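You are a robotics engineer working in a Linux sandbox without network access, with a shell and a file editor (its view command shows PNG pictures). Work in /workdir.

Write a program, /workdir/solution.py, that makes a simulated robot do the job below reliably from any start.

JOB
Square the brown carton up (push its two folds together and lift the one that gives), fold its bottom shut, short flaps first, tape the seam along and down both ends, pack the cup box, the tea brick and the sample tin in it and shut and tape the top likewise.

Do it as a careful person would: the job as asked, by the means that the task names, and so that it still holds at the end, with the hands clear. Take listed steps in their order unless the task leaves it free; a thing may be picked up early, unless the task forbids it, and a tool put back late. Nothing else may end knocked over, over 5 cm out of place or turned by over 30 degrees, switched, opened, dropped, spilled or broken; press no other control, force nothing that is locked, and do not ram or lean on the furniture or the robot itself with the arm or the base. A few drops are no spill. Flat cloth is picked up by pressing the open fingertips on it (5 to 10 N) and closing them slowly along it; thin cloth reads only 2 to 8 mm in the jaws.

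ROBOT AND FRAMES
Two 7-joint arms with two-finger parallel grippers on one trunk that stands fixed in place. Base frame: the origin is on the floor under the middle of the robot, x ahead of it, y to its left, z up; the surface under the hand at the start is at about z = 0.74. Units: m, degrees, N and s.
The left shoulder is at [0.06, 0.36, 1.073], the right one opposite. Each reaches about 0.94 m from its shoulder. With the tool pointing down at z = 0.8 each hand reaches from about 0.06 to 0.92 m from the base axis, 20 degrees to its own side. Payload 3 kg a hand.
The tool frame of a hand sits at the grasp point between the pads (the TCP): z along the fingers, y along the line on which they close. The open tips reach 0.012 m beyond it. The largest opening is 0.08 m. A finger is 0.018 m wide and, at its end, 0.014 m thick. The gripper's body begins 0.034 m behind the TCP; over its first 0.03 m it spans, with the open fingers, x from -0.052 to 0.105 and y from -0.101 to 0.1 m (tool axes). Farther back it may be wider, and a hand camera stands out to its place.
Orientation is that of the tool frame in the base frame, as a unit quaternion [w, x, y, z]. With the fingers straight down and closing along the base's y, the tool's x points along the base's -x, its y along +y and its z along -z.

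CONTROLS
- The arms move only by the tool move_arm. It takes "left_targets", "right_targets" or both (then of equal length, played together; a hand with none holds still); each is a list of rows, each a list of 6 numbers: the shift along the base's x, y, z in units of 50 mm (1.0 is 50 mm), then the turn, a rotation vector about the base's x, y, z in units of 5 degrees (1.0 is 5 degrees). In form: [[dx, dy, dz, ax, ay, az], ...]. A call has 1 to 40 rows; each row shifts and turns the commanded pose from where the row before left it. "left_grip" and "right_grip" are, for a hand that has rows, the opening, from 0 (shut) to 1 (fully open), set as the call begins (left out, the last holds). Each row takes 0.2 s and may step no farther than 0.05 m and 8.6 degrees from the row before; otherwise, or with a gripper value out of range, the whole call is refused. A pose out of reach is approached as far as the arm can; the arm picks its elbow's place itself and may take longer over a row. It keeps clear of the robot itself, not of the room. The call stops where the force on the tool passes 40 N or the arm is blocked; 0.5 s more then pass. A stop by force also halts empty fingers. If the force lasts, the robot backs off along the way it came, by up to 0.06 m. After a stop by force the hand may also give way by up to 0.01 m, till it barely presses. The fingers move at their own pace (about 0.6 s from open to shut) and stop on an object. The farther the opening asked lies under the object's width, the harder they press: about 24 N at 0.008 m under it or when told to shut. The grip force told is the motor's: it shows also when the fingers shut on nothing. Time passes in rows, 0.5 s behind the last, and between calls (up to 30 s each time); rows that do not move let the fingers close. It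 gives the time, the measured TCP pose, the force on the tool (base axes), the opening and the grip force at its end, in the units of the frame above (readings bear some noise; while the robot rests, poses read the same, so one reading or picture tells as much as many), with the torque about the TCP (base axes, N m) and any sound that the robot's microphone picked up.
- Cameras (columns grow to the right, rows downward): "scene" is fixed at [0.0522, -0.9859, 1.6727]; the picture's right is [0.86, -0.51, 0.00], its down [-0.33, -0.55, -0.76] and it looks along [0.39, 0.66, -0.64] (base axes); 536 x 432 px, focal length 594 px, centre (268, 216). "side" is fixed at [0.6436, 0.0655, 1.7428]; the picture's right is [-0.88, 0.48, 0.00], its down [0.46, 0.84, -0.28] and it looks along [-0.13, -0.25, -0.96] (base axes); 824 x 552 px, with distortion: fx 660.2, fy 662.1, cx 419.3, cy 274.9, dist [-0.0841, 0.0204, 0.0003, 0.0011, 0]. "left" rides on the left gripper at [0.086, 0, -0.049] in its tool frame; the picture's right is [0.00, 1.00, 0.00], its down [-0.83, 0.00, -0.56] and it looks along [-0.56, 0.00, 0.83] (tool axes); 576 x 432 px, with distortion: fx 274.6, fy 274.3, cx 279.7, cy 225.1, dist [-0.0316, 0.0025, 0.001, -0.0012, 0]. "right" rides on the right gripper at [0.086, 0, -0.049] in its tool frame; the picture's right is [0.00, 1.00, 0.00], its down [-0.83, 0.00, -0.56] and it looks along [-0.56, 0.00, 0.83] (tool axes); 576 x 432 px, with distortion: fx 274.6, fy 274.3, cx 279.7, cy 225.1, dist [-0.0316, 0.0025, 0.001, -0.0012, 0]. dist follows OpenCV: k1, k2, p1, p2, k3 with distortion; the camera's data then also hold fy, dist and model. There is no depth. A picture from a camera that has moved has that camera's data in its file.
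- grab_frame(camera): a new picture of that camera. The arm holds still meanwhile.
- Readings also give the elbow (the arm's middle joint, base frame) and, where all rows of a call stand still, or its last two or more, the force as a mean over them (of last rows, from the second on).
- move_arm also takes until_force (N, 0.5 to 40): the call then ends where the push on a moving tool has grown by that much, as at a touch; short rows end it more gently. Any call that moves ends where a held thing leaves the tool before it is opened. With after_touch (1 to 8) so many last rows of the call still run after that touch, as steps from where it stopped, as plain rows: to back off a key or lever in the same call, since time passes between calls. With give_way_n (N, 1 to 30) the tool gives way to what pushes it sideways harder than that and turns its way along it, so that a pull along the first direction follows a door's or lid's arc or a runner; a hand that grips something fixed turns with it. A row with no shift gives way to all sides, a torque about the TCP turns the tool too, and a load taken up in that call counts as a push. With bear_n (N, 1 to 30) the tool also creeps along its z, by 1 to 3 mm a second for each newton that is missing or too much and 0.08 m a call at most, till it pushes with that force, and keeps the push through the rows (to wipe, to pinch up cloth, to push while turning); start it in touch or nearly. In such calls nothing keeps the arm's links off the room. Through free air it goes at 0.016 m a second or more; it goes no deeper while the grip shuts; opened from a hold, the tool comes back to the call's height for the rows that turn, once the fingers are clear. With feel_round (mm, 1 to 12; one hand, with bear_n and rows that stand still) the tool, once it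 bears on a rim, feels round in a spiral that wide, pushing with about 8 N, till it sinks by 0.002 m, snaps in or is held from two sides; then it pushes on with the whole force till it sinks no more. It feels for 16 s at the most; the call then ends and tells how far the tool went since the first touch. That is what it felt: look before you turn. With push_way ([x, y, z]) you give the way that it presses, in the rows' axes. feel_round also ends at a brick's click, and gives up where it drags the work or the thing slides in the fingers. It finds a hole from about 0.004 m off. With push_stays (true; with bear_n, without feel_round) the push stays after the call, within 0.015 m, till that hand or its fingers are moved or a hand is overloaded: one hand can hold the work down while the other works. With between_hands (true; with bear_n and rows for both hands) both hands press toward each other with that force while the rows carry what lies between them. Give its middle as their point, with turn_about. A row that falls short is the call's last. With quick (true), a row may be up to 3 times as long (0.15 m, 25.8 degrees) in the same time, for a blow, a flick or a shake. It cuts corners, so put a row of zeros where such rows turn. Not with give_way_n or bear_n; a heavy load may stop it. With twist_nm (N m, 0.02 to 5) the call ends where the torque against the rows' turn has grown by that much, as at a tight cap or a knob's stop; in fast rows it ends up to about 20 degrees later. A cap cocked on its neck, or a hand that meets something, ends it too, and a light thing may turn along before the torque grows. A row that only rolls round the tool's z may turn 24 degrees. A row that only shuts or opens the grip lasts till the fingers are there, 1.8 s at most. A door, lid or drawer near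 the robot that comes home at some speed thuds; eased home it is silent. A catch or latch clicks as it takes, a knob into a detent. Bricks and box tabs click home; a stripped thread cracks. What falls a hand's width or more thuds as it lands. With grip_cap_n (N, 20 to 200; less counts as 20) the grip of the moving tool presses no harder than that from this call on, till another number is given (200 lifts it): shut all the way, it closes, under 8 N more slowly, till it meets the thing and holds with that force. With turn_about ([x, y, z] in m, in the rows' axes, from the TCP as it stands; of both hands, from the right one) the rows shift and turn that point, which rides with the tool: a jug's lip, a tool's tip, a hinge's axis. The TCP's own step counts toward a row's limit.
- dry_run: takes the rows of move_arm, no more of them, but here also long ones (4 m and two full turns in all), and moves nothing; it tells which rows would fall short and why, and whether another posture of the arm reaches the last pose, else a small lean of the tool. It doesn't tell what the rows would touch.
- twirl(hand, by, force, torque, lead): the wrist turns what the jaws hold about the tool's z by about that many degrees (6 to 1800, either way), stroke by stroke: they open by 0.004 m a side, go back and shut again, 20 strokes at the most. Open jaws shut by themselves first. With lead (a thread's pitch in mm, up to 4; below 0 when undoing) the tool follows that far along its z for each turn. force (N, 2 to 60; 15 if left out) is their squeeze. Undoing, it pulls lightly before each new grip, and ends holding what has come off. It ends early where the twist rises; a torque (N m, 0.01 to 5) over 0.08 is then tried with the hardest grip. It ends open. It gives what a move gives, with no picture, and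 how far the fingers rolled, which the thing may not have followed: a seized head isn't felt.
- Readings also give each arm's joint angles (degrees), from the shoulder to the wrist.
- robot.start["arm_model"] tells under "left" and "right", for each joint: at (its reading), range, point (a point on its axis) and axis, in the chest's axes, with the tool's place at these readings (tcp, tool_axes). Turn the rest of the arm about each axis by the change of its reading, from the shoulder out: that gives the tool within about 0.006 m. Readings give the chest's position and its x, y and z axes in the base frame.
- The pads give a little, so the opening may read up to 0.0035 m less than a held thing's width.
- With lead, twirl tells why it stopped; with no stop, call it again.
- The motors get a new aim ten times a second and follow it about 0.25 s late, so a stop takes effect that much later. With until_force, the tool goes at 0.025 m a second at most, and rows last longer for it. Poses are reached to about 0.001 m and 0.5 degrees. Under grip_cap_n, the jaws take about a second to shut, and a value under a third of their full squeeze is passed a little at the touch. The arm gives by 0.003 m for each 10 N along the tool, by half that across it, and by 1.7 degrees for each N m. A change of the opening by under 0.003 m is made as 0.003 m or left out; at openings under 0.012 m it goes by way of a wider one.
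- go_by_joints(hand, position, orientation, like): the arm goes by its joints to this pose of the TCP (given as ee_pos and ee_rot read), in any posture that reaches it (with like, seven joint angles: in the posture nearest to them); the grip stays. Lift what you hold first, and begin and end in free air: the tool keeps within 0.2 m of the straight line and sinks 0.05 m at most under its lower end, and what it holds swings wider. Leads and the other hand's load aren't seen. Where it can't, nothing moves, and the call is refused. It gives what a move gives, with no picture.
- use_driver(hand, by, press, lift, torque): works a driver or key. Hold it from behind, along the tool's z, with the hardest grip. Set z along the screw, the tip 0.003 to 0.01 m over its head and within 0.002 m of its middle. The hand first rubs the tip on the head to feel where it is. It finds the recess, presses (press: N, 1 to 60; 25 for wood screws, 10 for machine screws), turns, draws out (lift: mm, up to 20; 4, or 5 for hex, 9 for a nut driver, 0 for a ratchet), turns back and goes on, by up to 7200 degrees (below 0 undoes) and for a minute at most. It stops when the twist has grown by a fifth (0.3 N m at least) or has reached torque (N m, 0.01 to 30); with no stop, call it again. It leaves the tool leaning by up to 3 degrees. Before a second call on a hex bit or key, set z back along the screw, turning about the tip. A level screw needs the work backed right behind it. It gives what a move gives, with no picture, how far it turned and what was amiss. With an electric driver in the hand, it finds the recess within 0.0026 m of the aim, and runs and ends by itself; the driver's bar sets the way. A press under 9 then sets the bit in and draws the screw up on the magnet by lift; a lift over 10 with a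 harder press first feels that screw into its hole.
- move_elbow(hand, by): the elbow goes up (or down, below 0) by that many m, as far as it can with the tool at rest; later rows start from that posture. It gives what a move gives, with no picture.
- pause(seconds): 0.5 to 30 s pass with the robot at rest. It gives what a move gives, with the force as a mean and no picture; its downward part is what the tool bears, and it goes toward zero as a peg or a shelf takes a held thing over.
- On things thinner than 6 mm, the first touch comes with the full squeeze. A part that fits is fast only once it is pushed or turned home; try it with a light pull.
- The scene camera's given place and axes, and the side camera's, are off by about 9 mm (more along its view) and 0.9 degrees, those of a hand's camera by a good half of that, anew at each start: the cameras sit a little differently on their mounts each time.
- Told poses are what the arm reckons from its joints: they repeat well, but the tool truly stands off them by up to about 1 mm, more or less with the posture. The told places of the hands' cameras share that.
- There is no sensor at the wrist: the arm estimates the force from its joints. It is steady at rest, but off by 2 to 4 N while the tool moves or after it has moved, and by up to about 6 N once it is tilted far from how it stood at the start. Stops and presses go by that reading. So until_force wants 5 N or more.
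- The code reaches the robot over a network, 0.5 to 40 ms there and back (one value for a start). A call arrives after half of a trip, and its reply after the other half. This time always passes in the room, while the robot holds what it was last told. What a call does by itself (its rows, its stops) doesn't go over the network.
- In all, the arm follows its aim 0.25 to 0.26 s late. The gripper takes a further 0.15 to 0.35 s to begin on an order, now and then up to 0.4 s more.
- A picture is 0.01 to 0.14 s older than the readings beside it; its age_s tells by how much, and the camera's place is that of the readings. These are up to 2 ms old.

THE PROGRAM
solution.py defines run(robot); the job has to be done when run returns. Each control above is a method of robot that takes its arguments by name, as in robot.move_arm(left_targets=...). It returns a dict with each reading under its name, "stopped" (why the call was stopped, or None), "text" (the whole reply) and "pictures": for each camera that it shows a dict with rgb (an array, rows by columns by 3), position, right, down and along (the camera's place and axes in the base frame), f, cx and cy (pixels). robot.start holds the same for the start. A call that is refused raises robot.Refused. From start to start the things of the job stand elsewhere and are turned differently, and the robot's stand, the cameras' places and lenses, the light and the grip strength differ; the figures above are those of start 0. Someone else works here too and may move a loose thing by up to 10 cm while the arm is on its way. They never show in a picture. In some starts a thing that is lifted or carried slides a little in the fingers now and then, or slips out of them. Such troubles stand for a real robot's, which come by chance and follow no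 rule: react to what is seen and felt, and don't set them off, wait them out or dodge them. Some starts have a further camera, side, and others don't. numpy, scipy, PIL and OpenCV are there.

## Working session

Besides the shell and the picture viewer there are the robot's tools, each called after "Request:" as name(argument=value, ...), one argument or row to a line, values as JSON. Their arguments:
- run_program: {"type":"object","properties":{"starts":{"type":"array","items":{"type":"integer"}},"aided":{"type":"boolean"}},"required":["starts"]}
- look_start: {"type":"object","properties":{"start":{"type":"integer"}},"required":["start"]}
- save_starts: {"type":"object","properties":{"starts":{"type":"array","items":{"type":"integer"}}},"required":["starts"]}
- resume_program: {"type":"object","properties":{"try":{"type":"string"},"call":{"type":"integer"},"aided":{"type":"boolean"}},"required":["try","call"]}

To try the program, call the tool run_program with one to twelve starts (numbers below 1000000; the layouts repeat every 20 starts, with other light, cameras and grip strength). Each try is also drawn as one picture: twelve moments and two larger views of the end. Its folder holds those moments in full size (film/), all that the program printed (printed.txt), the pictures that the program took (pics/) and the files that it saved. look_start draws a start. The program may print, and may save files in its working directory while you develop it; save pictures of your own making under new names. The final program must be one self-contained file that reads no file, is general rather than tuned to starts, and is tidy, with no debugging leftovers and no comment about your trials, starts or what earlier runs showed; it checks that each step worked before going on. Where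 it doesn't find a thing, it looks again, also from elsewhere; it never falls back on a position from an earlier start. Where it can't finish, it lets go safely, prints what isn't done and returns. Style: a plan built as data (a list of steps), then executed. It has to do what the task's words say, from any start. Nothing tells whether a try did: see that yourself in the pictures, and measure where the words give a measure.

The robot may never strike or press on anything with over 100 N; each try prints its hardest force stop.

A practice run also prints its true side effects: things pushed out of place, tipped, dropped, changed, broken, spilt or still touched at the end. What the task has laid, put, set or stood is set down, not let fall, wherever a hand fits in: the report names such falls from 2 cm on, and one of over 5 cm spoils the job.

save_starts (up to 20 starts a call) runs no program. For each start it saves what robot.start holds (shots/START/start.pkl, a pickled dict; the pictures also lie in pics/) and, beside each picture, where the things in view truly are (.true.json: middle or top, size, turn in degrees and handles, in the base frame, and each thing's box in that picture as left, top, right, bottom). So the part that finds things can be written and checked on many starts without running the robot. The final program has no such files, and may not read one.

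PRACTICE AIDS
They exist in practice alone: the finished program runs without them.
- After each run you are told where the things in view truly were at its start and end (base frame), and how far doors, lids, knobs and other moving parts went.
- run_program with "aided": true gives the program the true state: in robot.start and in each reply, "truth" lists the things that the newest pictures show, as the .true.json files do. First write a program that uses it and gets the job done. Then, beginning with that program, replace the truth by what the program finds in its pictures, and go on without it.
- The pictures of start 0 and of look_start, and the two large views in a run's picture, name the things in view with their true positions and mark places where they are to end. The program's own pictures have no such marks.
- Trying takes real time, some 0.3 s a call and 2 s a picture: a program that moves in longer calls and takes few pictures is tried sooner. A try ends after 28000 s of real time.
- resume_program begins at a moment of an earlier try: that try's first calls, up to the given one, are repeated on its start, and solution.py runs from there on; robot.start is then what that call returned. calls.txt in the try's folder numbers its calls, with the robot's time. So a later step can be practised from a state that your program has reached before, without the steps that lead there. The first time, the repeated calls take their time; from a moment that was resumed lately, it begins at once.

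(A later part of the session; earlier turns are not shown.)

View /tmp/tapesC.png

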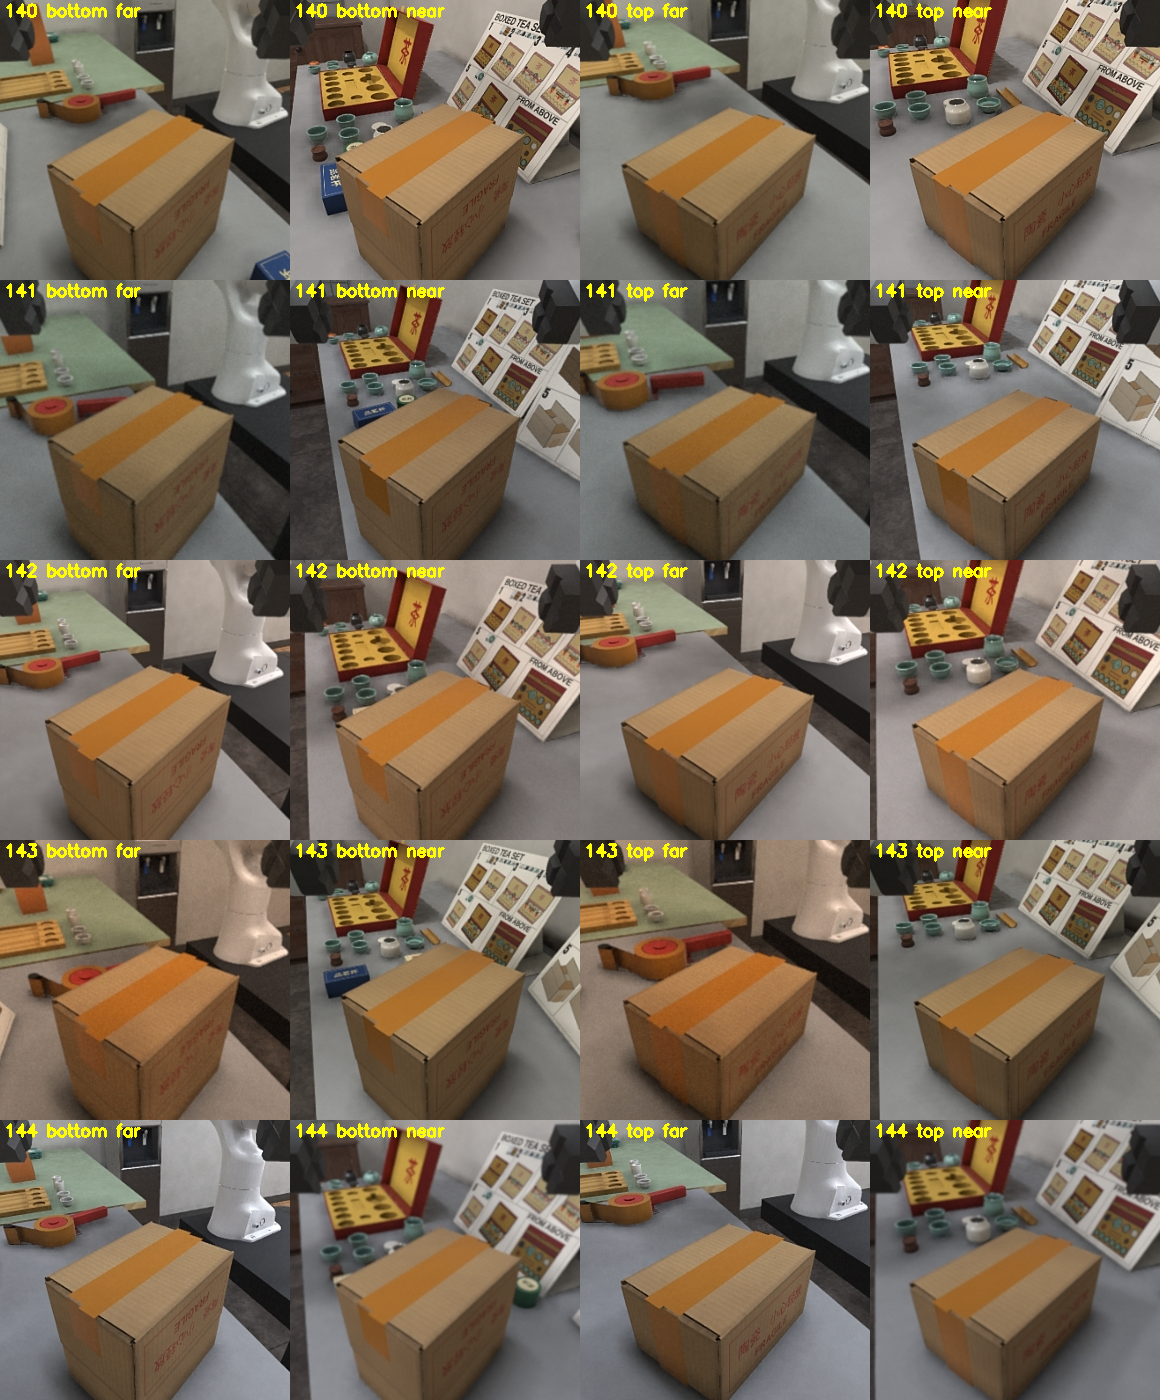

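View /tmp/tapesD.png

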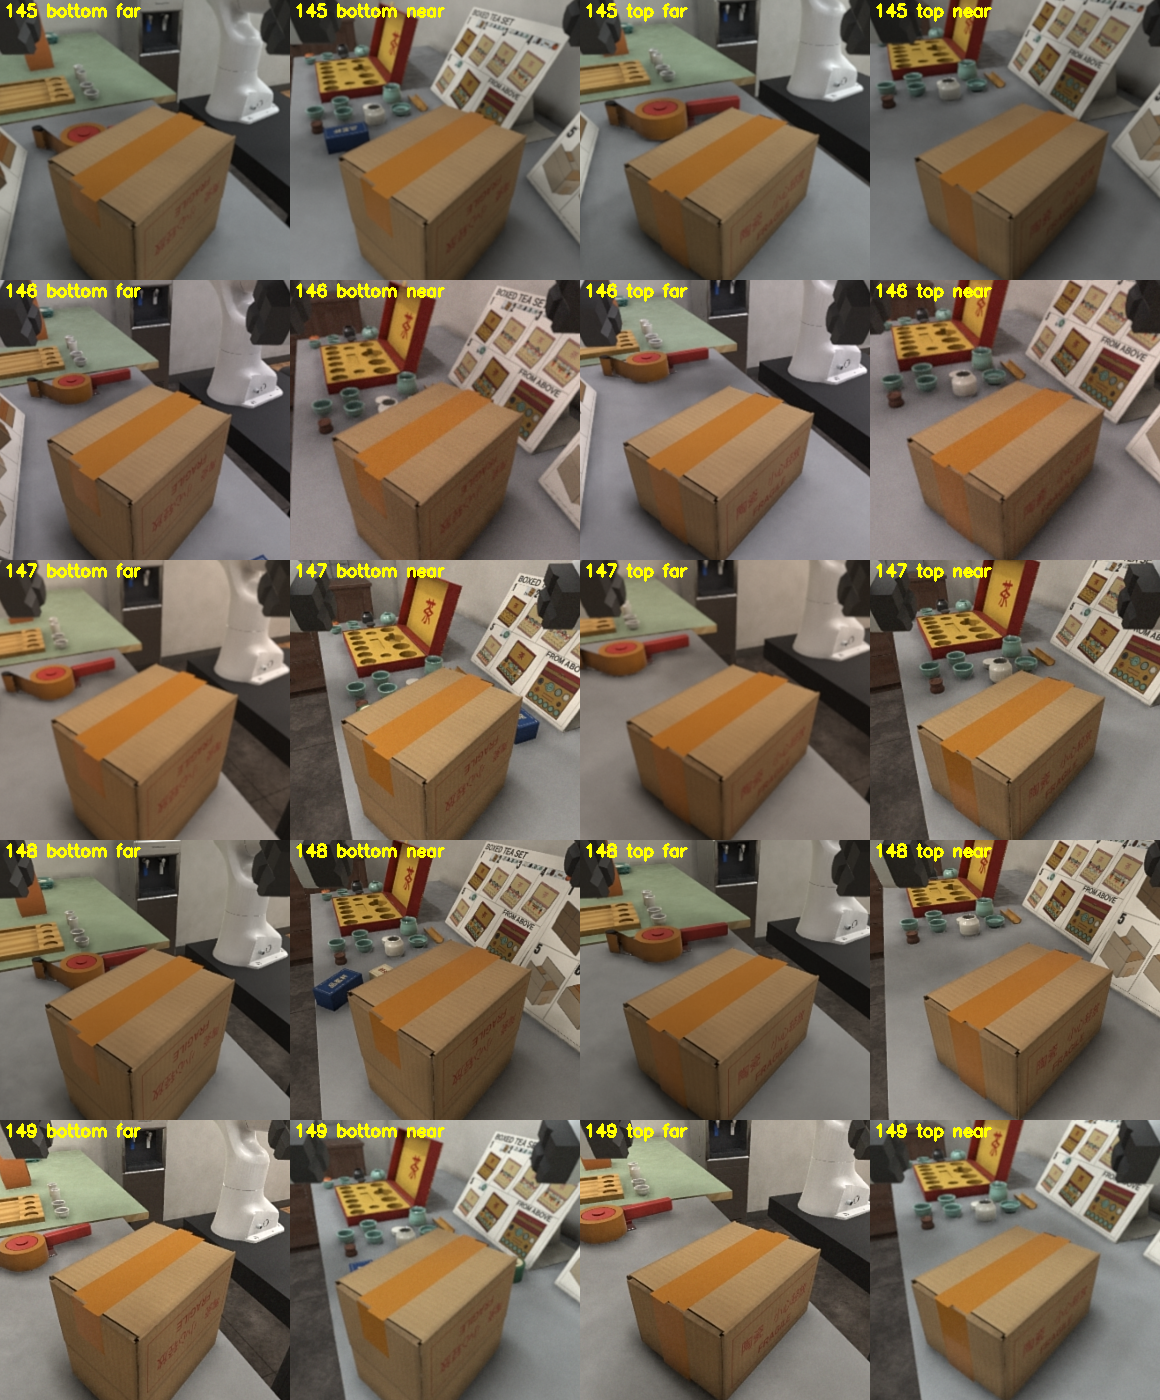

